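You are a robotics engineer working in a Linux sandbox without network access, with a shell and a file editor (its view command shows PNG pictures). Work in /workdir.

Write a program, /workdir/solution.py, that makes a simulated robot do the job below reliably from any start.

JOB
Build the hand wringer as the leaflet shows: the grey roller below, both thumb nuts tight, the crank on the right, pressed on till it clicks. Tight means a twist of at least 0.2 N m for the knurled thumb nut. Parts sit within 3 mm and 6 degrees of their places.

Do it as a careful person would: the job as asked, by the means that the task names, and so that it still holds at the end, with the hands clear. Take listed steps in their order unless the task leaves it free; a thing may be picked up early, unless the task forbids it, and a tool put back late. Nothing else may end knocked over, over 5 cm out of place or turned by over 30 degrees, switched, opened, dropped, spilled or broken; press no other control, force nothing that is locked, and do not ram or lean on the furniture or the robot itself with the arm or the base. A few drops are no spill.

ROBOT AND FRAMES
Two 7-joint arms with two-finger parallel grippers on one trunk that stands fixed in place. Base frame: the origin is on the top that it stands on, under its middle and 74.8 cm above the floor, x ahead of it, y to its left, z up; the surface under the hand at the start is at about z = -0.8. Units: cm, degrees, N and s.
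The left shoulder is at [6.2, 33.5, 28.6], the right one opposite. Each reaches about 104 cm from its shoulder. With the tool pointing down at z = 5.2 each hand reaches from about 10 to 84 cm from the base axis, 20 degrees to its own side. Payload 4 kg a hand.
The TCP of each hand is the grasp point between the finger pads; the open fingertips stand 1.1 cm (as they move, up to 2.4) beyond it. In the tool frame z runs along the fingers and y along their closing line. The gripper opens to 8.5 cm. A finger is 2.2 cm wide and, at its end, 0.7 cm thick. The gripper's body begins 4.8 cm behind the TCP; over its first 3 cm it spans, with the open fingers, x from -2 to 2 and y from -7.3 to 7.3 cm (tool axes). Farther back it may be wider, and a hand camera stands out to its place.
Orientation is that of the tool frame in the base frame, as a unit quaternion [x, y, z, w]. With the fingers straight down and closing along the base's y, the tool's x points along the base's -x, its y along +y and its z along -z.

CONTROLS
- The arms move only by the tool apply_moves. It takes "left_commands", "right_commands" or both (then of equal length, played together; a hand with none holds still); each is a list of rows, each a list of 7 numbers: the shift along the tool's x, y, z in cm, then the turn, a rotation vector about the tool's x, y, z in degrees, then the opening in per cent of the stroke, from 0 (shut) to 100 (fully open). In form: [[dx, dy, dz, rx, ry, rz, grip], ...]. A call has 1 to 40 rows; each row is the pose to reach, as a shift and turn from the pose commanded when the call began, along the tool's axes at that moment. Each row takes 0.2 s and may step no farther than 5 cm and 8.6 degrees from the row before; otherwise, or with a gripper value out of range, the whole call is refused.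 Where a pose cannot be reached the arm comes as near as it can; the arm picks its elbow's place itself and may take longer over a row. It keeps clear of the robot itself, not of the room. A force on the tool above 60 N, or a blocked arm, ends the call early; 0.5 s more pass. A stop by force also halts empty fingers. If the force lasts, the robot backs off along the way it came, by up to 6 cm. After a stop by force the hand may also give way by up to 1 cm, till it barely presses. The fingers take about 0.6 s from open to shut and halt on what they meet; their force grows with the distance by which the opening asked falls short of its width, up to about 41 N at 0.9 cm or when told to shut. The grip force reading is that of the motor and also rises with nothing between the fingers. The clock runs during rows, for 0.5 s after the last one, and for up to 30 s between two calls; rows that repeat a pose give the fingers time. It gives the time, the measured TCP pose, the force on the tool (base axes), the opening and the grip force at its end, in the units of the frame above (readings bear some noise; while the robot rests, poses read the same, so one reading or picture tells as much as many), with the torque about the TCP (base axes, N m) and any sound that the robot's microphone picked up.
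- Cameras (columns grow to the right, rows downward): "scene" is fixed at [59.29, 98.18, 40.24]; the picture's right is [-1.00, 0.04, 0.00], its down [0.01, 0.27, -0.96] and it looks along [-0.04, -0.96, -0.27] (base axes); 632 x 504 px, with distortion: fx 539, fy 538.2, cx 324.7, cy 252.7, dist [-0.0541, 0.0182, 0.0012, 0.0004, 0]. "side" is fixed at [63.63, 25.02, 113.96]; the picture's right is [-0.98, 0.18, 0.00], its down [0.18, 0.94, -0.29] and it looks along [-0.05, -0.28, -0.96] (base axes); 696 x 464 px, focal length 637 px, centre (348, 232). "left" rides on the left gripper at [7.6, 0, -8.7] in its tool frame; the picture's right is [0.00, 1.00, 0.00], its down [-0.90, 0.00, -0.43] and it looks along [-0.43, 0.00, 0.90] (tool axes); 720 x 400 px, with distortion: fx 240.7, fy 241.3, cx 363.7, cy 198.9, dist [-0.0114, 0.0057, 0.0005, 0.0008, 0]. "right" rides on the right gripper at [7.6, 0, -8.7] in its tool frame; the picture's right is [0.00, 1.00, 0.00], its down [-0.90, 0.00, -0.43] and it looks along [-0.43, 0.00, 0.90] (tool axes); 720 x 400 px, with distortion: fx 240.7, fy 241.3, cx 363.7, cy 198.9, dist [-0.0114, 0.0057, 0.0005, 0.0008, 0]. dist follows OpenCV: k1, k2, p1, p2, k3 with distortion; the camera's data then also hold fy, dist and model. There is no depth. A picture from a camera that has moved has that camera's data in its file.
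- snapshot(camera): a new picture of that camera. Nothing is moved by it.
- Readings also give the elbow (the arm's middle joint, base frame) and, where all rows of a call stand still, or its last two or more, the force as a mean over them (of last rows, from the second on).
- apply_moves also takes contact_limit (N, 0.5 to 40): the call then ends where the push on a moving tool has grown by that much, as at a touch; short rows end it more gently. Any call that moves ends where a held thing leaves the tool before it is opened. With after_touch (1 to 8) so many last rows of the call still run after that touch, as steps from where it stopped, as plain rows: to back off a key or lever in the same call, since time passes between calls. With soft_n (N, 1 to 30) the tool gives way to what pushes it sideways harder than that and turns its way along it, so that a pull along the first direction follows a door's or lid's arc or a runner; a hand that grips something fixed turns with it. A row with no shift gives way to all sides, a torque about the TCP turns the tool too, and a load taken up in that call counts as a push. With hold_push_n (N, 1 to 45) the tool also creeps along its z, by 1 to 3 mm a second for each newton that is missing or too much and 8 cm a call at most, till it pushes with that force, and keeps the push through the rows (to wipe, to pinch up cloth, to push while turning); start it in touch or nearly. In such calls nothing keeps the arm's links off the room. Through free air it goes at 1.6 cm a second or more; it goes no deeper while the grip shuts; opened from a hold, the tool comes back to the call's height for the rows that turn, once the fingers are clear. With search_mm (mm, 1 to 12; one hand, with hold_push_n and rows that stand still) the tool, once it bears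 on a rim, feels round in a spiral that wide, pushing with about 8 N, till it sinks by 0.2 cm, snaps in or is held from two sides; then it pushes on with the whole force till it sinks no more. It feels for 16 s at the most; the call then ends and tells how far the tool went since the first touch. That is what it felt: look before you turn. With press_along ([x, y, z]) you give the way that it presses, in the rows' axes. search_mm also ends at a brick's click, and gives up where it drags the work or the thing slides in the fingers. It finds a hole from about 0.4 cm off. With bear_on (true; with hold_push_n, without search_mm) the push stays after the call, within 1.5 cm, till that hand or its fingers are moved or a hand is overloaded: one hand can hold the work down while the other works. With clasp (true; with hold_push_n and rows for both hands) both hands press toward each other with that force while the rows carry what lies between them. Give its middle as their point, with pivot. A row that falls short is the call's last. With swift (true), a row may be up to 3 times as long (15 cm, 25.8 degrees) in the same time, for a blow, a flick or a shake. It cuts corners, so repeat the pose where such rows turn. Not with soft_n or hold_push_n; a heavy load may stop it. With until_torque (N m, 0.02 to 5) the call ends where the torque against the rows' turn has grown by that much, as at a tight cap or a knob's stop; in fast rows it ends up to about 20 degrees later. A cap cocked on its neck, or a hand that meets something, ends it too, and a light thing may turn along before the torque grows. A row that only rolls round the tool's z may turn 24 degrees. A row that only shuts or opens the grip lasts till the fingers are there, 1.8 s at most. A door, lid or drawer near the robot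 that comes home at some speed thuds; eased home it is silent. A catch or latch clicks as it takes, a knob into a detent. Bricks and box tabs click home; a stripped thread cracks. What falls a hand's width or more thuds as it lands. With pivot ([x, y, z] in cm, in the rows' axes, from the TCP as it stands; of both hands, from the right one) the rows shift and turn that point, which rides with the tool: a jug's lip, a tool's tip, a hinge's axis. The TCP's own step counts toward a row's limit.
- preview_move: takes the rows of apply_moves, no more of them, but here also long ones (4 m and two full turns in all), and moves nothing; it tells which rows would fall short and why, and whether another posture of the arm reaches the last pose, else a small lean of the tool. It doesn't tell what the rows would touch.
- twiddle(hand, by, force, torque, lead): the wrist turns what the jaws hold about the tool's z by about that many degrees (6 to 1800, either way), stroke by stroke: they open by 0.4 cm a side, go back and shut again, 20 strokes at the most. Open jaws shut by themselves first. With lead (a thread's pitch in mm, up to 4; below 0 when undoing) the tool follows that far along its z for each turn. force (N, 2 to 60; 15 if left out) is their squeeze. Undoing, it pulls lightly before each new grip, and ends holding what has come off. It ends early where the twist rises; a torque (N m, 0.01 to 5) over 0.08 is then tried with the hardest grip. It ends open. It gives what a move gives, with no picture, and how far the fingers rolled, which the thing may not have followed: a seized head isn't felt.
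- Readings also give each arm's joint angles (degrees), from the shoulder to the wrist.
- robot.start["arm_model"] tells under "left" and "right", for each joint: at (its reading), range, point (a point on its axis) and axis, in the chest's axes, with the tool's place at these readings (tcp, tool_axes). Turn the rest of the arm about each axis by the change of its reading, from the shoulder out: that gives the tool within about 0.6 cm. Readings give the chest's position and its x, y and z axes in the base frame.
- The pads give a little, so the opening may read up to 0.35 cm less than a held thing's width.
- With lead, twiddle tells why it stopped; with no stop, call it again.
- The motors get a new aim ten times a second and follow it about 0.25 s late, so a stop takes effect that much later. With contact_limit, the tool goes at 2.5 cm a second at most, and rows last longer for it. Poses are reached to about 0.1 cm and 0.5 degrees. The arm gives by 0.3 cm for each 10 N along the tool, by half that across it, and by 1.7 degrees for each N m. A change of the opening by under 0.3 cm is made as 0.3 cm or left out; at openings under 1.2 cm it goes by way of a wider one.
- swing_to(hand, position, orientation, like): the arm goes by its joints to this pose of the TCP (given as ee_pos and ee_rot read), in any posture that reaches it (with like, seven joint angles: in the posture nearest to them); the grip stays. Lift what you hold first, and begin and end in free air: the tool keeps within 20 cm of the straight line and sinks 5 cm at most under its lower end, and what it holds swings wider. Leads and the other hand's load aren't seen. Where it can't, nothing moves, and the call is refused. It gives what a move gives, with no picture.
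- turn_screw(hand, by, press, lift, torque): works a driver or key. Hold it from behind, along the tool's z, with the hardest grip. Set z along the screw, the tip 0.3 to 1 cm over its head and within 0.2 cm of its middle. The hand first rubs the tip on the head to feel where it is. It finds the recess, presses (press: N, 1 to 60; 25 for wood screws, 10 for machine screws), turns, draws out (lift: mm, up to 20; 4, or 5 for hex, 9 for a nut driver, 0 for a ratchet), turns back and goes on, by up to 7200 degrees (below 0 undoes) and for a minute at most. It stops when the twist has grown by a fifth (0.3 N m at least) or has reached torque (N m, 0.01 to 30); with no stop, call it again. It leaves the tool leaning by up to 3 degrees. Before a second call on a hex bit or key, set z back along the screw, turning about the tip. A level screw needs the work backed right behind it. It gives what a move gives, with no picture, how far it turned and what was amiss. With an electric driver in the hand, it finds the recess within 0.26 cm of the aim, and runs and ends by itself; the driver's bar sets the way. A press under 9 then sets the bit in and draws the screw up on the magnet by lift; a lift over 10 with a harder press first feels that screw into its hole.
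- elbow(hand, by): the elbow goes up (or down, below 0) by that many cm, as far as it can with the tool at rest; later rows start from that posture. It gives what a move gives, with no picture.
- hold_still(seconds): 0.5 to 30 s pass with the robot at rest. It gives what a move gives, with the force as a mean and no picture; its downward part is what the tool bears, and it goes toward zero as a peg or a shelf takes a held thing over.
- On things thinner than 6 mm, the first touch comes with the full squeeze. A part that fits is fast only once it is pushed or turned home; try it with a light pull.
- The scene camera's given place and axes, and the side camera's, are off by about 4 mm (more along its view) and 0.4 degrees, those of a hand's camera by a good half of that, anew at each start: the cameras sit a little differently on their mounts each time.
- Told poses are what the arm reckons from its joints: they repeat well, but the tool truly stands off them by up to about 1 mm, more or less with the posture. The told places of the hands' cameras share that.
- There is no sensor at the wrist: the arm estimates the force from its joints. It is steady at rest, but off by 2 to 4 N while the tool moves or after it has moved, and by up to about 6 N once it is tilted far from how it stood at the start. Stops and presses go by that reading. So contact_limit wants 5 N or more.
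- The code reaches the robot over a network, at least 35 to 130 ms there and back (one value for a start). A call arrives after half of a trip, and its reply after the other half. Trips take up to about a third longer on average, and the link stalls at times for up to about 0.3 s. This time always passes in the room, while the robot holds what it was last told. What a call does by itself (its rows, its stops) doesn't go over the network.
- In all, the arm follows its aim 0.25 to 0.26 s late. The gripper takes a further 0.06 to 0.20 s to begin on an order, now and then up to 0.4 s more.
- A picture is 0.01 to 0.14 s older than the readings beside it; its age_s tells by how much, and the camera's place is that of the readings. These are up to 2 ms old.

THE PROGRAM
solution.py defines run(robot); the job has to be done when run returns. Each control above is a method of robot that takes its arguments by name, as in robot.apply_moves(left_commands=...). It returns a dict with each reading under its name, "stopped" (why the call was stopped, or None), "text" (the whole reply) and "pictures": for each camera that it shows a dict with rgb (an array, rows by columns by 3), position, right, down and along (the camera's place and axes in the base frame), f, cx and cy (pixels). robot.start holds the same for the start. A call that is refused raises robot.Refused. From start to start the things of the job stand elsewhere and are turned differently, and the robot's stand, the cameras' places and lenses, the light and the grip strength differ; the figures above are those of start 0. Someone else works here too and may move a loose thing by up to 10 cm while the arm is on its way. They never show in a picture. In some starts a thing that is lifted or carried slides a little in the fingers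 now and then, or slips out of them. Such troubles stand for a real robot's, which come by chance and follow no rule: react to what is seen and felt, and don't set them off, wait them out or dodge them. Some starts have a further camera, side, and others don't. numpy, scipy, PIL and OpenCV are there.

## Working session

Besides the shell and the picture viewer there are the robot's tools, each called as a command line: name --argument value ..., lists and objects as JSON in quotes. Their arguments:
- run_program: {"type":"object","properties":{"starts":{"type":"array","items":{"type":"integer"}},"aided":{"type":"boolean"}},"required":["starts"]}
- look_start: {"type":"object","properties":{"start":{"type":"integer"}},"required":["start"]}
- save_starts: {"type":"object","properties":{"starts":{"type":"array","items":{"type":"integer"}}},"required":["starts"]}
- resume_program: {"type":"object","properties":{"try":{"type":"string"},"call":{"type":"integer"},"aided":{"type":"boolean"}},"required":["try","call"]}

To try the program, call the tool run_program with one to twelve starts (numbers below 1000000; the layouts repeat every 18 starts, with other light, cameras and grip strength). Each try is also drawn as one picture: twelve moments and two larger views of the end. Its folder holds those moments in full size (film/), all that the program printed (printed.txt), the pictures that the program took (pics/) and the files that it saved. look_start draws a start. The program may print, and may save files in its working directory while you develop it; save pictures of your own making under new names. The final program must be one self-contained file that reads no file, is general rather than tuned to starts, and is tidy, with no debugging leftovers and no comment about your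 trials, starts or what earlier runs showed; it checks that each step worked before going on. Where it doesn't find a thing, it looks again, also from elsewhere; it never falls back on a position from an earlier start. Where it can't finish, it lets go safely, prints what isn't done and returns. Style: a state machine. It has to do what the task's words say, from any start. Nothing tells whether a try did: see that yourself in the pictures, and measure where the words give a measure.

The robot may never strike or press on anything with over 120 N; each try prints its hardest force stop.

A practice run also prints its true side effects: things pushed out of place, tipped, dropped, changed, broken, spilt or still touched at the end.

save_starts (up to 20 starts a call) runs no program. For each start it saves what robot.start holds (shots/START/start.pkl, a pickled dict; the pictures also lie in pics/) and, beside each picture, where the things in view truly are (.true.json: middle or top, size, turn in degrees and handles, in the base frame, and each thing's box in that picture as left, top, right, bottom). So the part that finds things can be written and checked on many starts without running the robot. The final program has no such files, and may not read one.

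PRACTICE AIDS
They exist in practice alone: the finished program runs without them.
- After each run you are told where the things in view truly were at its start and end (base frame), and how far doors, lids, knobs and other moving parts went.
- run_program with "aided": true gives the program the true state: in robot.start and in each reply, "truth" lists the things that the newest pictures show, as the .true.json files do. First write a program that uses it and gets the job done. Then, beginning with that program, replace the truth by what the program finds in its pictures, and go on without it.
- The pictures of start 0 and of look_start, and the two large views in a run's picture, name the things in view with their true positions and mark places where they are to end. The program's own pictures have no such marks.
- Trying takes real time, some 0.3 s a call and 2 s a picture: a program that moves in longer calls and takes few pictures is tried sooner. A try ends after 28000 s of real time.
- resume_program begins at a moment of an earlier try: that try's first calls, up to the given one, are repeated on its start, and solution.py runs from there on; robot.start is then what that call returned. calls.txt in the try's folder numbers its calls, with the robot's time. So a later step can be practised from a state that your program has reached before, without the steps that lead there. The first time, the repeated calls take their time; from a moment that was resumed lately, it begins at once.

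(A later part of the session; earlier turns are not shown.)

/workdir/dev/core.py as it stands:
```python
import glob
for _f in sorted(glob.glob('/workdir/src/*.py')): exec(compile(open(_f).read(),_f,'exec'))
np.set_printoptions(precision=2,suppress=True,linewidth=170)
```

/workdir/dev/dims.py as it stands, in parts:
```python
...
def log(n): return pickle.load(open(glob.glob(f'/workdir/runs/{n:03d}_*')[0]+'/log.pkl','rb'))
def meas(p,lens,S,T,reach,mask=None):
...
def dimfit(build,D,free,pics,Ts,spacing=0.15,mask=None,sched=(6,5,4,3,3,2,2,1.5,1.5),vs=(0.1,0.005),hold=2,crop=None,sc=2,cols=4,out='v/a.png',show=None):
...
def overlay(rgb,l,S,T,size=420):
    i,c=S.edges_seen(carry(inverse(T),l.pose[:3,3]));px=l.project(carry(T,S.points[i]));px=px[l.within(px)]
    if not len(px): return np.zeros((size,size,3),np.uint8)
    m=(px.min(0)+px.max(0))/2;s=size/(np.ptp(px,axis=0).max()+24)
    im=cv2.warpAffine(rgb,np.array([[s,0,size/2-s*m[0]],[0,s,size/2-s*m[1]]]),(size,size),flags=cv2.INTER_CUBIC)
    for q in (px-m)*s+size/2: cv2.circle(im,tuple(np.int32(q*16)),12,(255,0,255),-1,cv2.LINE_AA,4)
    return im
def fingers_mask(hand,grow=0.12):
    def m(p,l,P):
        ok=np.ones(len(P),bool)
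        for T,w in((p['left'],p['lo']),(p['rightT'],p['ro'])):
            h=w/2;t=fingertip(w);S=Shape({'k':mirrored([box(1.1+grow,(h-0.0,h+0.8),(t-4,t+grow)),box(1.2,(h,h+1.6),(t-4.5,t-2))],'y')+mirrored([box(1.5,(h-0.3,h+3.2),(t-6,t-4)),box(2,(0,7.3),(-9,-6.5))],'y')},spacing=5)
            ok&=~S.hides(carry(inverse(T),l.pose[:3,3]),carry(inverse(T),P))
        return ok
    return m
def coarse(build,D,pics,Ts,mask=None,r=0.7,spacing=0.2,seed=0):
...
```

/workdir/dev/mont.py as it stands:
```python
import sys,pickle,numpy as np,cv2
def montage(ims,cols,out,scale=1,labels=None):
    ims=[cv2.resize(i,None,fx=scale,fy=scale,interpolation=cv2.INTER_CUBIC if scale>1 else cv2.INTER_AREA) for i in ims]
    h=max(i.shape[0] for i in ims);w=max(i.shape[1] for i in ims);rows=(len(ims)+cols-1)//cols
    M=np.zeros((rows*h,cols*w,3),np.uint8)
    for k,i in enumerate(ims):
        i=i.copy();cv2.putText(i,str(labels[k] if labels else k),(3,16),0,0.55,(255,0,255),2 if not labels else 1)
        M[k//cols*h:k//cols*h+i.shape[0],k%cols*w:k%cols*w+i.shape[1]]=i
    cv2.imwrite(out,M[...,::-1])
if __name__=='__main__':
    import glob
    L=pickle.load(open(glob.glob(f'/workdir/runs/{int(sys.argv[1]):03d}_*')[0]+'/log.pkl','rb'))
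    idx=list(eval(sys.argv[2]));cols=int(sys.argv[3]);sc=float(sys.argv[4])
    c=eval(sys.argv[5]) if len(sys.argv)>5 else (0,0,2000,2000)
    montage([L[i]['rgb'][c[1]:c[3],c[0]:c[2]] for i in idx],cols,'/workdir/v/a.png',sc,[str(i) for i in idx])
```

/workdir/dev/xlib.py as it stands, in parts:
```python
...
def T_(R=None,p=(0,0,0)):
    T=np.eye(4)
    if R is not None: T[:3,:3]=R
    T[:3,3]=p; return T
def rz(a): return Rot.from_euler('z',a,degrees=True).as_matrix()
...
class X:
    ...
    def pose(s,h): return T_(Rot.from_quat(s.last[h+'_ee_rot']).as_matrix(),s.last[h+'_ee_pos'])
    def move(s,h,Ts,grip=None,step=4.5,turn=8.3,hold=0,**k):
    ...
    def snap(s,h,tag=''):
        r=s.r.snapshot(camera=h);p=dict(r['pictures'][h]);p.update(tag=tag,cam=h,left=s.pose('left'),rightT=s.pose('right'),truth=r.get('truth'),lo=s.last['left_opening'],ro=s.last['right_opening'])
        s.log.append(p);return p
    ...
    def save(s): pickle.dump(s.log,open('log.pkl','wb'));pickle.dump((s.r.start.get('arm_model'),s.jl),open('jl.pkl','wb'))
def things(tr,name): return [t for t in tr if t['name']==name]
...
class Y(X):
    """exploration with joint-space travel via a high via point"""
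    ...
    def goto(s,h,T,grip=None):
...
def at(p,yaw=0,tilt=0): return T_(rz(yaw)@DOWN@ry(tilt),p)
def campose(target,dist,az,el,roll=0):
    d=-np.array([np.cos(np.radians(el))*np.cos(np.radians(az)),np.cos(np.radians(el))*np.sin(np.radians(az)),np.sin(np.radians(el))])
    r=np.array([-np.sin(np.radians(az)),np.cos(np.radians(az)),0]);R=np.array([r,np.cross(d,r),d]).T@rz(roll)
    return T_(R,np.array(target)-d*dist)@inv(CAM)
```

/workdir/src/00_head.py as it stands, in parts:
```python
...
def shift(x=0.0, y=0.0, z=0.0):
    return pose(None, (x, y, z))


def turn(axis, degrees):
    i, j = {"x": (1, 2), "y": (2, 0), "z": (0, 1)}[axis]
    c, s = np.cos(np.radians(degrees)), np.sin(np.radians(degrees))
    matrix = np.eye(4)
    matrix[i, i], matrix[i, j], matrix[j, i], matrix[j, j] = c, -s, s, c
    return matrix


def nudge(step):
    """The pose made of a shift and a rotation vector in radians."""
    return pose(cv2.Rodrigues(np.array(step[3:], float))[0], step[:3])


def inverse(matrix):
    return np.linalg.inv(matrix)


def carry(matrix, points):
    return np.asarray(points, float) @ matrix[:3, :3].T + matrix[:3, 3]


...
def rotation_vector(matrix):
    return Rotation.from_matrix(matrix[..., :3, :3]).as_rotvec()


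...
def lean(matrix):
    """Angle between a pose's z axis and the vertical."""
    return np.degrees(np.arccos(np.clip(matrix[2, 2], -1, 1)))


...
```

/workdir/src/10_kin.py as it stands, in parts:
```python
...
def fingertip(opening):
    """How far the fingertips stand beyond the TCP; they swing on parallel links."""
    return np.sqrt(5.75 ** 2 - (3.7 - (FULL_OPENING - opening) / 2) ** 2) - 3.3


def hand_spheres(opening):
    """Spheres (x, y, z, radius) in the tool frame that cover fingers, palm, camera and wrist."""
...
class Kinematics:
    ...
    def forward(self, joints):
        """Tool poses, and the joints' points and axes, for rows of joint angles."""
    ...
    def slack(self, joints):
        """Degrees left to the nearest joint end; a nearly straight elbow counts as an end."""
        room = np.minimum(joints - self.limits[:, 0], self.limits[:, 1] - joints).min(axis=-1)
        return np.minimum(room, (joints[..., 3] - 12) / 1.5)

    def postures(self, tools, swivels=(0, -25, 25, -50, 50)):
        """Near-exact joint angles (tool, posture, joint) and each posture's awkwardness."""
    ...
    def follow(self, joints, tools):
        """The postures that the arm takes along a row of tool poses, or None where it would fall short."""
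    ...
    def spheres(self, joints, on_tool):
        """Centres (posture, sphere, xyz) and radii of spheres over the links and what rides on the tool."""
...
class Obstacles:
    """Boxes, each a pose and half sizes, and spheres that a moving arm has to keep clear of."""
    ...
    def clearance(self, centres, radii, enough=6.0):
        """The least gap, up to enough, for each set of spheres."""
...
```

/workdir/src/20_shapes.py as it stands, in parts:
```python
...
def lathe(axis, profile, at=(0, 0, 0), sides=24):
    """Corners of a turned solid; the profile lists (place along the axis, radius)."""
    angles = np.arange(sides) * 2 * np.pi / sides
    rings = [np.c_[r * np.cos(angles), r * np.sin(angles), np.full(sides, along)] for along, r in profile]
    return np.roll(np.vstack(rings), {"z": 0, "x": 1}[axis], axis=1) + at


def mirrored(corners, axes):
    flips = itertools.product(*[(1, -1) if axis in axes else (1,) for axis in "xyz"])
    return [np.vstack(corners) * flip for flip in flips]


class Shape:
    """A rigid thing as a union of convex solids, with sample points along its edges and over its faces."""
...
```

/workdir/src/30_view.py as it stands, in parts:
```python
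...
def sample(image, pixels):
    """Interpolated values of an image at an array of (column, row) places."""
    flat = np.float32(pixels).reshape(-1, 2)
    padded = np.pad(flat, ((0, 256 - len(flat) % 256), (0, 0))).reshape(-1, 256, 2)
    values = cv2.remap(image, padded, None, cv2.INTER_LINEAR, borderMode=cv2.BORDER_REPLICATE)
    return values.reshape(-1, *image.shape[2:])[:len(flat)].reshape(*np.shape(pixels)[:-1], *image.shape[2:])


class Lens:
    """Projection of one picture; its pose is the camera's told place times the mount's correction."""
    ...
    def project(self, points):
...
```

View /workdir/v/a.png

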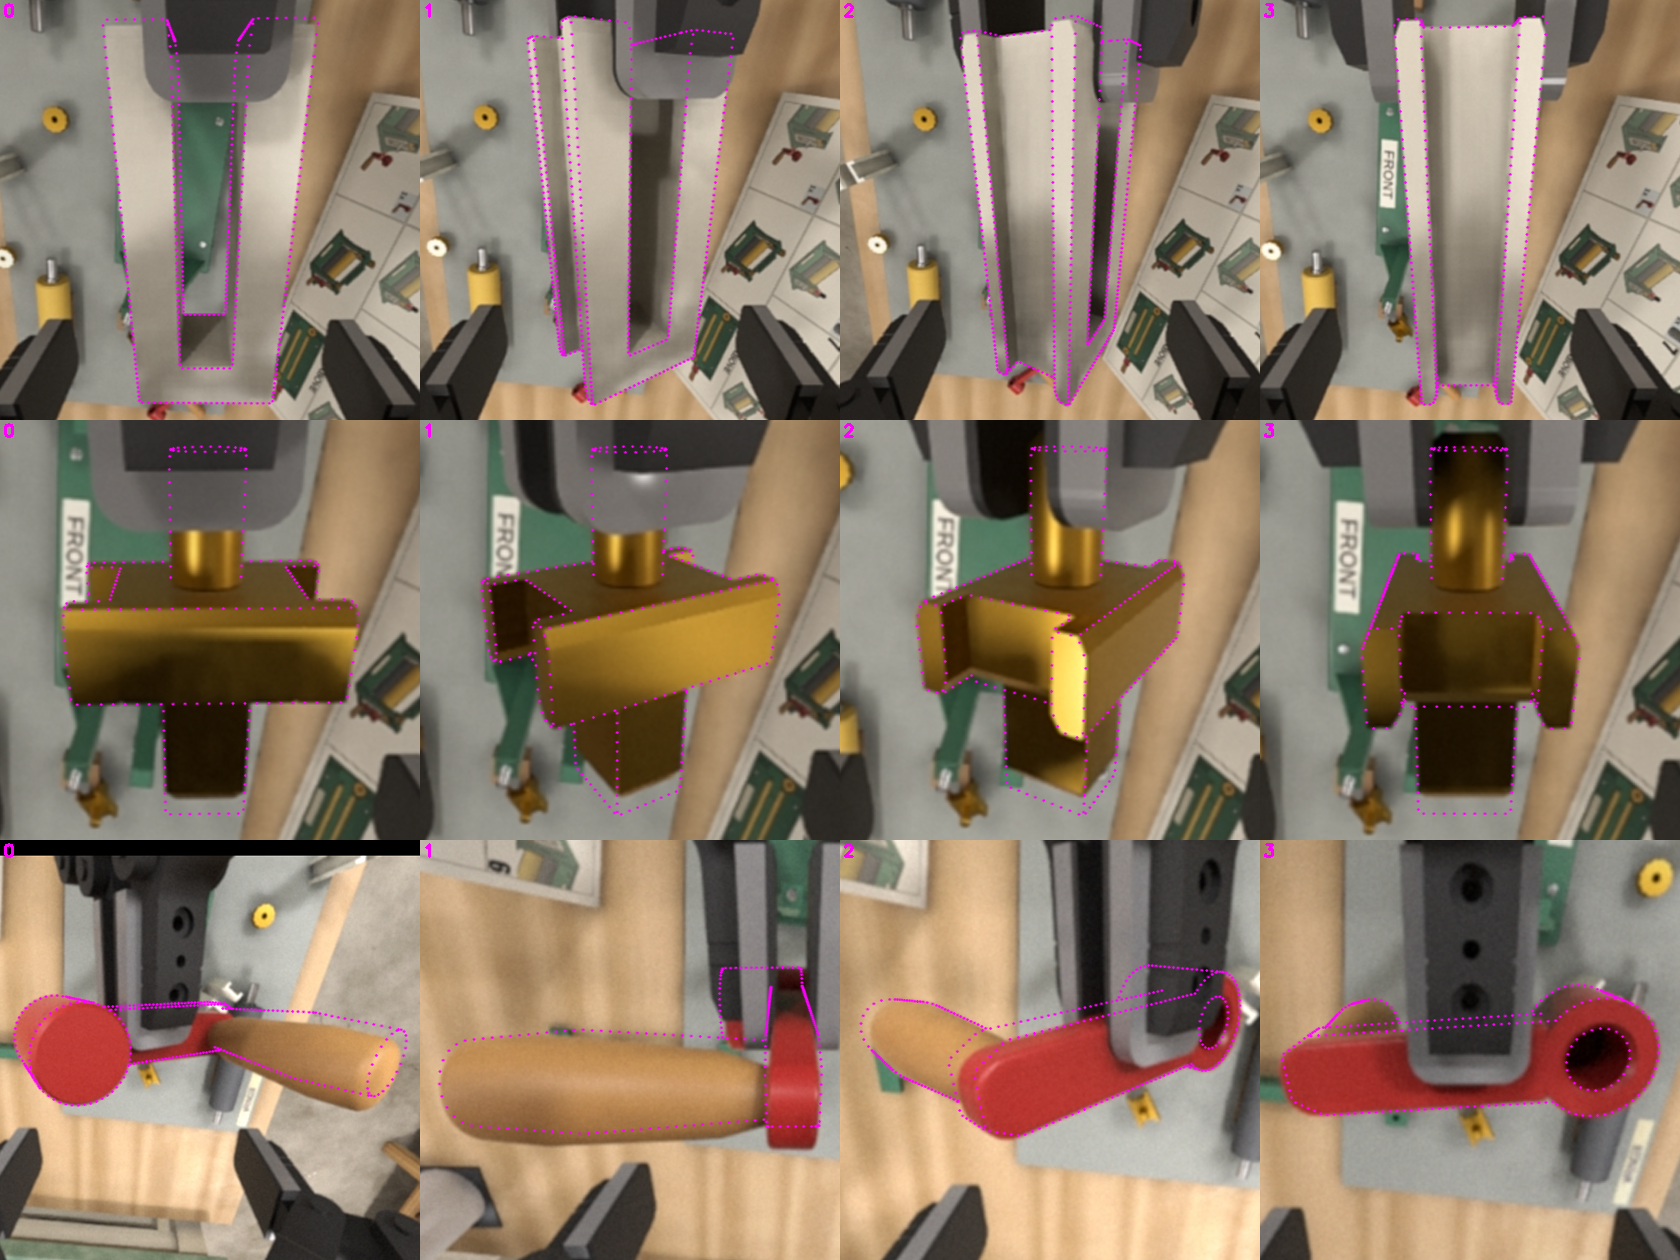

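```bash
cd /workdir; cat > dev/d2.py <<'E'
from dims import *
L4,L5,L6=log(4),log(5),log(6);M=fingers_mask('x')
def block(tx,ty,h0,h1,web,fl,pr,pc,c1,c2,wb):
    return {'b':[box(tx,ty,(0,h0+0.01)),np.vstack([box(fl+0.01,web,(h0+.25,h1)),box(fl+0.01,web-wb,(h0,))]),lathe('z',[(h1-0.01,pr),(4.85,pr),(5,pr-pc)])]+mirrored([box((fl,1.15),1.7,(h0+0.25,h1-0.25)),box((fl+c1,1.15),1.7,(h0,)),box((fl,1.15-c2),1.7,(h1,))],'x')},[]
D=dict(tx=0.69,ty=0.58,h0=1.9,h1=3.1,web=1.2,fl=0.75,pr=0.48,pc=0.08,c1=0.1,c2=0.1,wb=0.1)
pics=L5[14:19];G=shift(0,0,6.45)@turn('x',180)@turn('z',90)
dimfit(block,D,list(D),pics,coarse(block,D,pics,[p['rightT']@G for p in pics],M),mask=M,cols=4,show=4,out='v/b.png',vs=(0.03,0.003))
def frame(px,pt,y0,y1,top,base,sill,sr,sy,gt,gy,gz,bx,by,st):
    return {'g':[box(bx,by,(0,base))]+mirrored([box((px-pt,px+pt),(y0,y1),(base-.01,top))],'xy')+mirrored([box((px-pt,px+pt),y0+.01,(base-.01,sill))],'x')
      +mirrored([box((px-gt,px+gt),(y1-.01,gy),(base-.01,)),box((px-gt,px+gt),(y1-.01,),(gz,))],'xy')
      +[lathe('z',[(top-.01,sr),(st,sr)],(s*px,-s*sy,0)) for s in(1,-1)]},[]
D=dict(px=9.3,pt=0.7,y0=1.25,y1=2.75,top=13.2,base=0.8,sill=2,sr=0.4,sy=2,gt=0.4,gy=5.5,gz=8,bx=11,by=6,st=15.6)
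F=shift(55.3,11.1,0.6)@turn('z',83);pics=[L4[4],L6[20],L6[19],L6[5],L4[7],L4[8],L4[5],L4[6],L4[9],L6[2]]
D,Ts=dimfit(frame,D,[k for k in D if k not in('bx',)],pics,[coarse(frame,D,[p],[F],M,0.6,0.6)[0] for p in pics],spacing=0.3,mask=M,out='v/a.png',vs=(0.3,0.01),show=4,sched=(7,6,6,5,5,4,4,3,3,3,2,2,1.5,1.5))
def bar(e0,nw,t,rl,rw,hx,hy,hr):
    return {'g':[box(e0+.01,nw,(0,t)),box(rl,rw,(t-.01,2.4))]+mirrored([box((e0,10.6),2.8,(0,t))],'x')},[(lathe('z',[(t,hr)],(s*hx,-s*hy,0)),np.array([0,0,1.])) for s in(1,-1)]
D=dict(e0=8,nw=1.0,t=0.8,rl=5,rw=0.8,hx=9.3,hy=2,hr=0.45)
B=shift(36.2,-13.3,1.5)@turn('z',176)@turn('y',3.5)@shift(0,0,-1.2);pics=L6[27:31]
dimfit(bar,D,list(D),pics,[coarse(bar,D,[p],[B],M,0.6,0.4)[0] for p in pics],spacing=0.3,mask=M,out='v/b.png',vs=(0.3,0.01))
def roller(hl,cl,cr,sr,a,b):
    return {'g':[lathe('x',[(-hl,1.9),(-hl+.15,2),(hl-.15,2),(hl,1.9)],sides=32),lathe('x',[(-cl,cr),(cl,cr)]),lathe('x',[(-a,sr),(b,sr)])]},[]
D=dict(hl=7.5,cl=8,cr=1.0,sr=0.6,a=10.75,b=12.85)
B=shift(71.3,31.9,2.6)@turn('z',83)@shift(-1.05);pics=[L6[17],L4[7],L6[9],L4[4],L6[18],L4[8],L4[9]]
dimfit(roller,D,list(D),pics,[coarse(roller,D,[p],[B],M,0.4,0.4)[0] for p in pics],spacing=0.3,mask=M,out='v/c.png',vs=(0.2,0.005),show=4)
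cv2.imwrite('v/a.png',np.vstack([cv2.imread(f'v/{k}.png') for k in 'abc']))
E
time python3 dev/d2.py | grep -v coarse
```

```text
{'tx': 0.689, 'ty': 0.577, 'h0': 1.829, 'h1': 3.038, 'web': 1.202, 'fl': 0.754, 'pr': 0.464, 'pc': 0.062, 'c1': 0.111, 'c2': 0.1, 'wb': 0.139} med 0.25
{'px': 9.561, 'pt': 0.698, 'y0': 1.272, 'y1': 2.652, 'top': 13.774, 'base': 0.99, 'sill': 2.114, 'sr': 0.287, 'sy': 2.006, 'gt': 0.372, 'gy': 5.4, 'gz': 9.223, 'bx': 11.0, 'by': 6.009, 'st': 15.71} med 0.25
{'e0': 8.127, 'nw': 0.99, 't': 0.801, 'rl': 5.158, 'rw': 0.82, 'hx': 9.429, 'hy': 1.993, 'hr': 0.381} med 0.5
{'hl': 7.691, 'cl': 8.05, 'cr': 0.889, 'sr': 0.594, 'a': 10.686, 'b': 12.721} med 0.25
real	0m7.463s
user	0m11.025s
sys	0m0.469s
```

View /workdir/v/a.png

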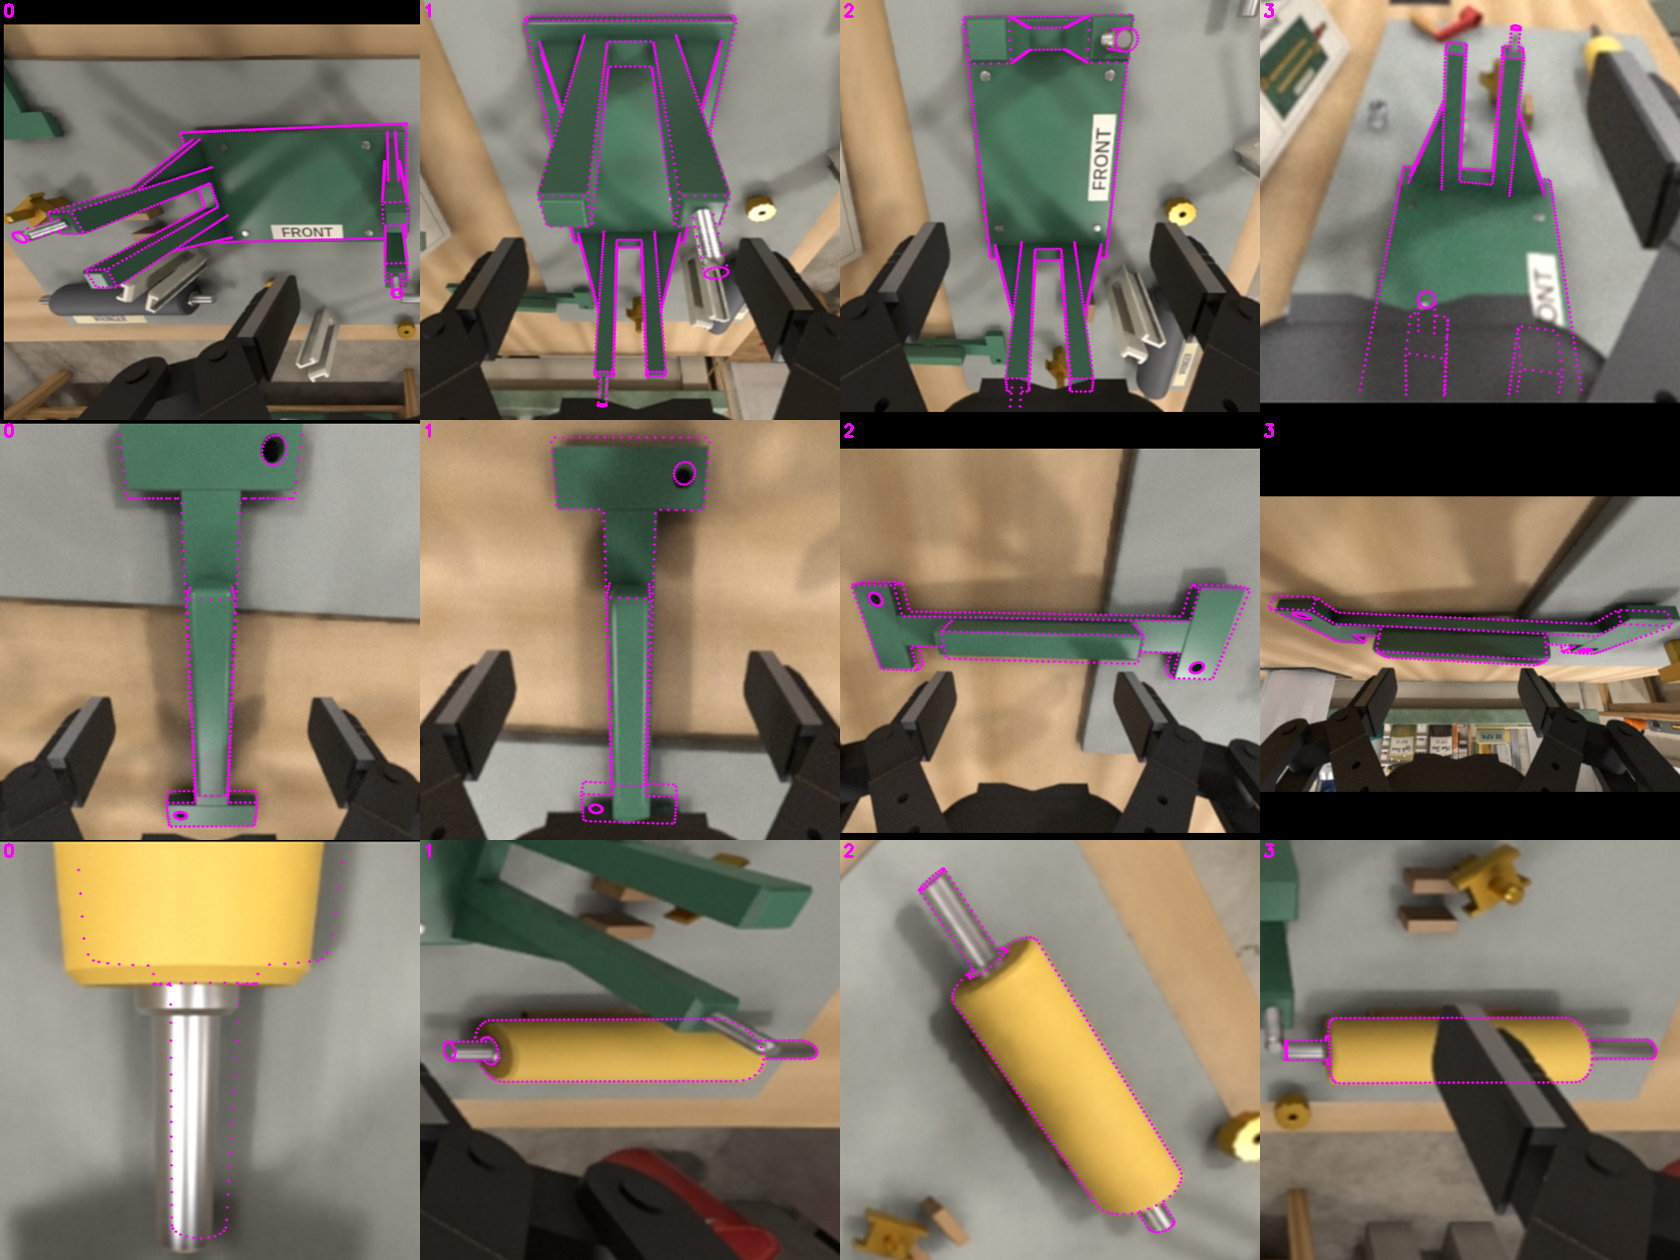

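```bash
cd /workdir
cat > solution.py <<'E'
import sys; sys.path.insert(0,'/workdir/dev')
from xlib import *
def run(robot):
    x=Y(robot);tr=robot.start['truth']
    home={'left':at([40,45,30],110),'right':at([40,-45,30],-110)}
    for h in home: x.goto(h,home[h])
    fr=things(tr,'wringer frame')[0];F=T_(rz(fr['yaw']),[*fr['centre'][:2],fr['foot_top_z'][0]])
    lf=things(tr,'hand wringer leaflet')[0]
    O=core.Obstacles([(F@shift(0,0,8),(11,6,8)),(F,(50,25,9)),(T_(rz(lf['yaw']),lf['centre']),(21,8,13))])
    rng=np.random.default_rng(1)
    for h in home:
        n=0;k=x.k[h]
        for _ in range(20000):
            T=F@campose([rng.uniform(-9,9),rng.uniform(-3,3),9],rng.uniform(16,30),rng.uniform(0,360),rng.uniform(35,90),rng.uniform(-50,50))
            if T[2,2]>-0.7: continue
            q=k.postures(T)[0][0,0]
            if k.slack(q)<8 or np.abs(q-x.q(h)).max()>(130 if n else 200): continue
            Q=np.linspace(x.q(h),q,20)
            if O.clearance(*k.spheres(Q,core.hand_spheres(8.5))).min()<1.5 or k.follow(x.q(h),list(k.forward(Q)[0])+[T]) is None: continue
            x.goto(h,T,[100,100,45,3.6,100,0][n%6]);x.snap(h);n+=1
            if n==14: break
        x.move(h,shift(0,0,5)@x.pose(h));x.goto(h,home[h]);x.save()
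E
```

```text
(no output)
```

run_program --starts '[2,10]' --aided true

```text
start 2: the program ran to its end; ended at 101 s after 62 calls; force stops 0; side effects: none; picture: runs/007_start2/film.png
truly, at the start (base frame, cm): bearing liner middle [48.9, -25.8, 4.7], turned 158.0 degrees; pressure block middle [32.5, -27.5, 3.1], turned 129.0 degrees; wringer spring middle [71.5, 23.8, 1.7], turned -21.0 degrees; bearing liner middle [56.7, -18.8, 4.7], turned -30.0 degrees; pressure block middle [67.3, 5.5, 3.1], turned -39.0 degrees; wringer spring middle [56.5, 14.6, 1.7], turned -158.0 degrees; grey roller middle [39.7, -27.4, 2.6], turned -47.0 degrees; yellow roller middle [73.5, 3.9, 2.6], turned -47.0 degrees; top bar middle [18.2, -26.9, 1.5], turned 142.0 degrees; knurled thumb nut middle [54.7, -14.9, 1.5], turned -47.0 degrees; knurled thumb nut middle [61.3, -5.4, 1.5], turned -78.0 degrees; wringer crank middle [74.6, 16.8, 1.7], turned 21.0 degrees; wringer frame middle [47.8, -1.5, 8.5], turned 43.0 degrees; wringer board middle [50.5, -4.4, 1.2], turned 43.0 degrees; hand wringer leaflet middle [27.9, 17.5, 13.0], turned 47.0 degrees
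truly, at the end (base frame, cm): bearing liner middle [48.9, -25.8, 4.7], turned 158.0 degrees; pressure block middle [32.5, -27.5, 3.1], turned 129.0 degrees; wringer spring middle [71.5, 23.8, 1.7], turned -21.0 degrees; bearing liner middle [56.7, -18.8, 4.7], turned -30.0 degrees; pressure block middle [67.3, 5.5, 3.1], turned -39.0 degrees; wringer spring middle [56.5, 14.6, 1.7], turned -158.0 degrees; grey roller middle [39.7, -27.4, 2.6], turned -47.0 degrees; yellow roller middle [73.5, 3.9, 2.6], turned -47.0 degrees; top bar middle [18.2, -26.9, 1.5], turned 142.0 degrees; knurled thumb nut middle [54.7, -14.9, 1.5], turned -47.0 degrees; knurled thumb nut middle [61.3, -5.4, 1.5], turned -78.0 degrees; wringer crank middle [74.6, 16.8, 1.7], turned 21.0 degrees; hand wringer leaflet middle [27.9, 17.5, 13.0], turned 47.0 degrees

start 10: the program ran to its end; ended at 106 s after 62 calls; force stops 0; side effects: none; picture: runs/007_start10/film.png
truly, at the start (base frame, cm): bearing liner middle [76.7, -15.9, 4.9], turned -43.0 degrees; pressure block middle [57.3, -6.4, 3.3], turned -43.0 degrees; wringer spring middle [28.8, 20.7, 1.9], turned 105.0 degrees; bearing liner middle [79.9, -22.2, 1.6], turned -113.0 degrees; pressure block middle [18.4, 8.1, 3.3], turned -75.0 degrees; wringer spring middle [24.1, 4.0, 1.9], turned 160.0 degrees; grey roller middle [70.8, -2.9, 2.8], turned 52.0 degrees; yellow roller middle [34.6, 25.6, 2.8], turned 52.0 degrees; top bar middle [61.5, -18.3, 2.0], turned 139.0 degrees; knurled thumb nut middle [58.0, 7.5, 1.7], turned 104.0 degrees; knurled thumb nut middle [49.3, 18.0, 1.7], turned 75.0 degrees; wringer crank middle [19.9, 18.1, 1.9], turned 132.0 degrees; hand wringer leaflet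 middle [36.3, -26.2, 13.2], turned 138.0 degrees; wringer frame middle [44.0, 1.1, 8.6], turned 142.0 degrees; wringer board middle [46.5, 4.2, 1.4], turned 142.0 degrees
truly, at the end (base frame, cm): bearing liner middle [76.7, -15.9, 4.9], turned -43.0 degrees; pressure block middle [57.3, -6.4, 3.3], turned -43.0 degrees; wringer spring middle [28.8, 20.7, 1.9], turned 105.0 degrees; bearing liner middle [79.9, -22.2, 1.6], turned -113.0 degrees; pressure block middle [18.4, 8.1, 3.3], turned -75.0 degrees; wringer spring middle [24.1, 4.0, 1.9], turned 160.0 degrees; grey roller middle [70.8, -2.9, 2.8], turned 52.0 degrees; yellow roller middle [34.6, 25.6, 2.8], turned 52.0 degrees; top bar middle [61.5, -18.3, 2.0], turned 139.0 degrees; knurled thumb nut middle [58.0, 7.5, 1.7], turned 104.0 degrees; knurled thumb nut middle [49.3, 18.0, 1.7], turned 75.0 degrees; wringer crank middle [19.9, 18.1, 1.9], turned 132.0 degrees; hand wringer leaflet middle [36.3, -26.2, 13.2], turned 138.0 degrees
```

```bash
cd /workdir; cat > dev/bundle.py <<'E'
from dims import *
def dimjac(build,D,free,S,ho):
    W=[];mv=[]
    for j,sol in enumerate(S.solids):
        m=np.flatnonzero(S.owner==j);d=sol[None]-S.points[m][:,None];al=(d*S.tangents[m][:,None]).sum(2);off=np.linalg.norm(d-al[...,None]*S.tangents[m][:,None],axis=2)
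        a=(off*1e3+np.where(al<0,0,9)).argmin(1);b=(off*1e3+np.where(al>0,0,9)).argmin(1);r=np.arange(len(m));W.append((m,a,b,(-al[r,a]/(al[r,b]-al[r,a]))[:,None]))
    for k in free:
        p2,h2=build(**{**D,k:D[k]+1e-3});dv=[(b-a)/1e-3 for a,b in zip(S.solids,[s for v in p2.values() for s in v])];M=np.zeros_like(S.points)
        for (m,a,b,u),d in zip(W,dv): M[m]=d[a]*(1-u)+d[b]*u
        if ho: M[S.owner<0]=np.vstack([(b[0]-a[0])/1e-3 for a,b in zip(ho,h2)])
        mv.append(M)
    return mv
def bundle(build,D,free,pics,T,mounts,offs,sched,spacing=0.4,hold=3,fitmount=True,vs=(0.06,0.0015),mask=None,inhand=False,ps=1):
    D=dict(D);T=T.copy();mounts=dict(mounts);offs=offs.copy()
    for it,reach in enumerate(sched):
        pa,ho=build(**D);S=Shape(pa,ho,spacing);mv=dimjac(build,D,free,S,ho) if it>=hold else [];nd=len(mv)
        N=nd+18+6*len(pics);H=np.zeros((N,N));g=np.zeros(N);rs=[];ls=[]
        for v,p in enumerate(pics):
            l=Lens(p,mounts[p['cam']]@nudge(offs[v]));ls.append(l);i,n,tg,w=meas(p,l,S,T,reach,mask);P=S.points[i]
            f=lambda P:((l.project(carry(T,P))-tg)*n).sum(1);r=f(P)
            G=np.stack([(f(P+1e-3*e)-r)/1e-3 for e in np.eye(3)],1);J=np.zeros((len(r),N))
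            for k in range(nd): J[:,k]=(G*mv[k][i]).sum(1)
            J[:,nd:nd+6]=np.c_[G,np.cross(P,G)];C=inverse(l.pose)@T;Gc=G@C[:3,:3].T;Jc=-np.c_[Gc,np.cross(carry(C,P),Gc)]
            a=nd+6+6*(p['cam']=='right');J[:,a:a+6]=Jc;J[:,nd+18+6*v:nd+24+6*v]=Jc;w=w/(1+(r/(0.35*reach))**2)
            H+=J.T@(J*w[:,None]);g+=J.T@(w*r);rs+=list(r)
        pv=np.tile([1/vs[0]**2]*3+[1/vs[1]**2]*3,len(pics))*(30 if it<hold else 1)
        H+=np.diag(np.r_[[1/0.15**2]*nd,[ps]*6,[1 if fitmount else 1e12]*12,pv]);g[nd+18:]+=pv*offs.ravel();x=-np.linalg.solve(H,g)
        for k in range(nd): D[free[k]]+=x[k]
        T=T@nudge(x[nd:nd+6]);offs+=x[nd+18:].reshape(-1,6)
        for j,h in enumerate(HANDS): mounts[h]=mounts[h]@nudge(x[nd+6+6*j:nd+12+6*j])
    print({k:round(float(v),2) for k,v in D.items()},'med',np.mean(np.abs(rs)).round(2))
    return D,T,mounts,offs,S,ls
def frame(px,pt,y0,y1,top,base,sill,sr,sy,gt,gy,gz,bx,by,st,ch):
    return {'g':[box(bx,by,(0,base))]+mirrored([box((px-pt,px+pt),(y0,y1),(base-.01,top-.4)),box((px-pt,px+pt),(y0+ch,y1),(top,))],'xy')+mirrored([box((px-pt,px+pt),y0+.01,(base-.01,sill))],'x')
      +mirrored([box((px-gt,px+gt),(y1-.01,gy),(base-.01,)),box((px-gt,px+gt),(y1-.01,),(gz,))],'xy')
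      +[lathe('z',[(top-.01,sr),(st,sr)],(s*px,-s*sy,0)) for s in(1,-1)]},[]
def truth(L,name,k=0):
    T={tuple(np.round(t['centre'][:2],0)):t for p in L for t in p['truth'] if t['name']==name};return list(T.values())[k]
if __name__=='__main__':
  for s in (2,10):
    L=pickle.load(open(f'runs/007_start{s}/log.pkl','rb'));t=truth(L,'wringer frame')
    D=dict(px=9.5,pt=0.7,y0=1.25,y1=2.65,top=13.7,base=1,sill=2.1,sr=0.3,sy=2,gt=0.37,gy=5.4,gz=9.2,bx=11,by=6,st=15.6,ch=0.1)
    D,T,m,o,S,ls=bundle(frame,D,list(D),L,shift(*t['centre'][:2],t['foot_top_z'][0])@turn('z',t['yaw']),{h:np.eye(4) for h in HANDS},np.zeros((len(L),6)),(8,8,7,6,5,4,3,3,2,2,1.5,1.5,1.5),hold=5,mask=fingers_mask(''))
    print(T[:3,3],lean(T),t['centre'],t['foot_top_z'],[(m[h][:3,3],np.degrees(rotation_vector(m[h]))) for h in m],o.std(0)*[1,1,1,57,57,57])
    pickle.dump((m,o,T),open(f'dev/cal{s}.pkl','wb'))
E
time python3 dev/bundle.py; python3 -c "
import sys;sys.path.insert(0,'dev')
from mont import *
L=pickle.load(open('runs/007_start10/log.pkl','rb'))
montage([L[0]['rgb'][220:320,200:300],L[2]['rgb'][205:305,270:370],L[5]['rgb'][205:305,315:415]],3,'v/a.png',4)"
```

```text
{'px': 9.52, 'pt': 0.69, 'y0': 1.27, 'y1': 2.65, 'top': 13.52, 'base': 0.58, 'sill': 1.82, 'sr': 0.24, 'sy': 1.94, 'gt': 0.36, 'gy': 5.46, 'gz': 8.97, 'bx': 11.02, 'by': 6.04, 'st': 15.23, 'ch': -0.01} med 0.38
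[47.69 -1.5   1.14] 0.051582118130458966 [47.8, -1.5, 8.5] [0.6, 16.3] [(array([-0.04, -0.14,  0.03]), array([ 0.28, -0.08, -0.09])), (array([ 0.08,  0.2 , -0.27]), array([-0.22, -0.07, -0.  ]))] [0.02 0.02 0.02 0.02 0.02 0.02]
{'px': 9.51, 'pt': 0.69, 'y0': 1.26, 'y1': 2.64, 'top': 13.44, 'base': 0.45, 'sill': 1.74, 'sr': 0.23, 'sy': 1.96, 'gt': 0.35, 'gy': 5.48, 'gz': 8.91, 'bx': 11.03, 'by': 6.05, 'st': 15.15, 'ch': -0.01} med 0.37
[43.98  1.04  1.2 ] 0.0636497883990792 [44.0, 1.1, 8.6] [0.8, 16.4] [(array([ 0.1 , -0.21,  0.27]), array([0.07, 0.05, 0.02])), (array([-0.15, -0.26, -0.19]), array([0.09, 0.11, 0.08]))] [0.02 0.01 0.02 0.03 0.03 0.03]
real	0m11.682s
user	0m21.901s
sys	0m1.185s
```

View /workdir/v/a.png

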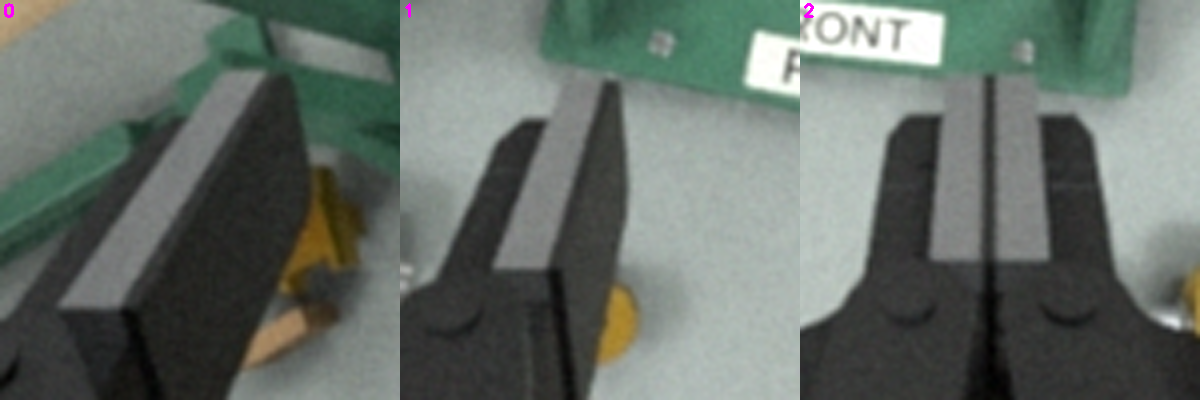

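```bash
cd /workdir; cat > dev/d3.py <<'E'
from bundle import *
M=fingers_mask('');ims=[]
def bar(e0,nw,t,rl,rw,hx,hy,hr,e1,ew,rt):
    return {'g':[box(e0+.01,nw,(0,t)),box(rl,rw,(t-.01,rt))]+mirrored([box((e0,e1),ew,(0,t))],'x')},[(lathe('z',[(t,hr)],(s*hx,-s*hy,0)),np.array([0,0,1.])) for s in(1,-1)]
def roller(hl,cl,cr,sr,a,b,r):
    return {'g':[lathe('x',[(-hl,r-.2),(-hl+.2,r),(hl-.2,r),(hl,r-.2)],sides=32),lathe('x',[(-cl,cr),(cl,cr)]),lathe('x',[(-a,sr),(b,sr)])]},[]
def leaf(y0,y1,h,w):
    return {'w':[np.vstack([box(w,(y0,y0+.2),(0,)),box(w,(y1,y1+.2),(h,))])]},[]
def board(a,b,t): return {'w':[box(a,(-4-b,-4+b),(-t,0))]},[]
for s in (2,10):
    L=pickle.load(open(f'runs/007_start{s}/log.pkl','rb'));m,o,F=pickle.load(open(f'dev/cal{s}.pkl','rb'))
    for h in HANDS:
        for wsel in (8.5,3.8,0):
            out=[]
            for p in L:
                w=p['lo' if h=='left' else 'ro']
                if p['cam']!=h or abs(w-wsel)>0.15: continue
                T=p['left' if h=='left' else 'rightT'];l=Lens(p,m[h]);im=cv2.GaussianBlur(np.float32(p['rgb']).mean(2),(0,0),0.7);tip=fingertip(w)
                def edge(P,d,sign):
                    u=np.arange(-.3,.3,.005);g=ndimage.gaussian_filter1d(sample(im,l.project(carry(T,P[None]+u[:,None,None]*np.array(d)))).mean(1),3,order=1,mode='nearest')*sign;return u[g.argmax()]
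                r=[]
                for sg in(-1,1):
                    z=np.linspace(tip-3.4,tip-1.6,20);r+=[0.12+edge(np.c_[z*0+1.1,z*0+sg*(w/2+.12),z],(0,sg,0),1),0.65+edge(np.c_[z*0+1.1,z*0+sg*(w/2+.65),z],(0,sg,0),-1)]
                    y=np.linspace(.25,.55,8);r+=[-3.7+edge(np.c_[y*0+1.1,sg*(w/2+y),y*0+tip-3.7],(0,0,1),1)]
                out.append(r)
            print(s,h,wsel,np.round(np.mean(out,0),3).tolist(),np.std(out,0).max().round(3))
    t=truth(L,'hand wringer leaflet');T=shift(*t['centre'][:2],t['foot_top_z'][0])@turn('z',t['yaw'])
    D=dict(y0=-9.6,y1=3,h=26.4,w=21)
    def sc(y):
        S=Shape(*leaf(**{**D,'y1':y}),1);return sum(meas(p,Lens(p,m[p['cam']]),S,T,2)[3].sum() for p in L)
    D['y1']=max(np.arange(-2,9.6,.5),key=sc)
    D,T,_,_,S,ls=bundle(leaf,D,list(D),L,T,m,o,(6,5,4,3,2),1,0,False,mask=M,ps=1e9)
    for nm,b,D,T0 in (('top bar',bar,dict(e0=8.2,nw=1,t=.8,rl=5,rw=.8,hx=9.5,hy=1.95,hr=.38,e1=10.6,ew=2.8,rt=2.4),shift(0,0,-1.2)),('yellow roller',roller,dict(hl=7.8,cl=8.3,cr=.9,sr=.6,a=10.75,b=12.85,r=2),turn('z',90)@shift(-1.05)),('grey roller',roller,dict(hl=7.8,cl=8.3,cr=.9,sr=.6,a=10.75,b=10.75,r=2),turn('z',90)),('wringer board',board,dict(a=37,b=16,t=.9),shift(0,4,-.6))):
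        if nm=='top bar' and s==2: continue
        t=truth(L,nm);T=shift(*t['centre'])@turn('z',t['yaw'])@T0
        D,T1,_,_,S,ls=bundle(b,D,list(D),L,T,m,o,(4,4,3,3,2,2,1.5,1.5),.3 if b!=board else 1,2,False,mask=M,ps=300);print((inverse(T)@T1)[:3,3],(inverse(F)@T1)[:3,3])
    if s==10:
        k=sorted(range(len(L)),key=lambda i:-L[i]['along'][2])[:3];S=Shape({'g':[box((5,11),6,(0,0.9))]},spacing=.5)
        ims=[overlay(L[i]['rgb'],Lens(L[i],m[L[i]['cam']]@nudge(o[i])),S,F@shift(0,0,-.43)) for i in k];montage(ims,3,'v/a.png')
E
time python3 dev/d3.py
```

```text
2 left 8.5 [0.147, 0.67, -3.845, 0.269, 0.793, -3.849] 0.035
2 left 3.8 [0.138, 0.66, -3.898, 0.22, 0.74, -3.88] 0.015
2 left 0 [0.035, 0.538, -3.808, 0.103, 0.623, -3.808] 0.012
2 right 8.5 [0.202, 0.716, -3.838, 0.226, 0.738, -3.839] 0.049
2 right 3.8 [0.175, 0.688, -3.858, 0.188, 0.7, -3.875] 0.023
2 right 0 [0.08, 0.565, -3.832, 0.065, 0.595, -3.832] 0.027
{'y0': -9.16, 'y1': 5.58, 'h': 25.82, 'w': 21.43} med 0.15
{'hl': 7.8, 'cl': 8.23, 'cr': 0.84, 'sr': 0.6, 'a': 10.69, 'b': 12.66, 'r': 1.99} med 0.25
[-0.01  0.13  0.18] [ 21.52 -13.49   1.66]
{'hl': 7.81, 'cl': 8.1, 'cr': 0.89, 'sr': 0.48, 'a': 10.78, 'b': 10.72, 'r': 2.0} med 0.34
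[-0.02  0.04  0.23] [-23.51 -13.49   1.71]
{'a': 36.95, 'b': 15.92, 't': 0.9} med 0.18
[-0.1  -0.01  0.16] [-0.02 -0.04 -0.38]
10 left 8.5 [0.128, 0.651, -3.711, 0.176, 0.699, -3.712] 0.041
10 left 3.8 [0.123, 0.643, -3.707, 0.168, 0.688, -3.72] 0.025
10 left 0 [0.063, 0.558, -3.71, 0.083, 0.598, -3.71] 0.03
10 right 8.5 [0.147, 0.658, -3.721, 0.16, 0.672, -3.718] 0.023
10 right 3.8 [0.13, 0.643, -3.732, 0.17, 0.68, -3.74] 0.01
10 right 0 [0.043, 0.553, -3.665, 0.095, 0.595, -3.665] 0.03
{'y0': -9.43, 'y1': 5.49, 'h': 26.4, 'w': 21.17} med 0.19
{'e0': 8.4, 'nw': 1.02, 't': 0.74, 'rl': 5.38, 'rw': 0.75, 'hx': 9.5, 'hy': 1.95, 'hr': 0.31, 'e1': 10.59, 'ew': 2.81, 'rt': 2.26} med 0.37
[0.04 0.   0.05] [-25.69   4.4   -0.38]
{'hl': 7.8, 'cl': 8.15, 'cr': 0.91, 'sr': 0.6, 'a': 10.74, 'b': 12.67, 'r': 1.99} med 0.28
[ 0.06  0.02 -0.11] [ 21.55 -13.5    1.52]
{'hl': 7.82, 'cl': 8.14, 'cr': 0.89, 'sr': 0.52, 'a': 10.8, 'b': 10.73, 'r': 2.0} med 0.37
[0.02 0.01 0.02] [-23.5  -13.44   1.6 ]
{'a': 36.95, 'b': 15.93, 't': 0.9} med 0.2
[-0.    0.03 -0.09] [-0.04 -0.01 -0.5 ]
real	0m22.156s
user	0m39.969s
sys	0m0.966s
```

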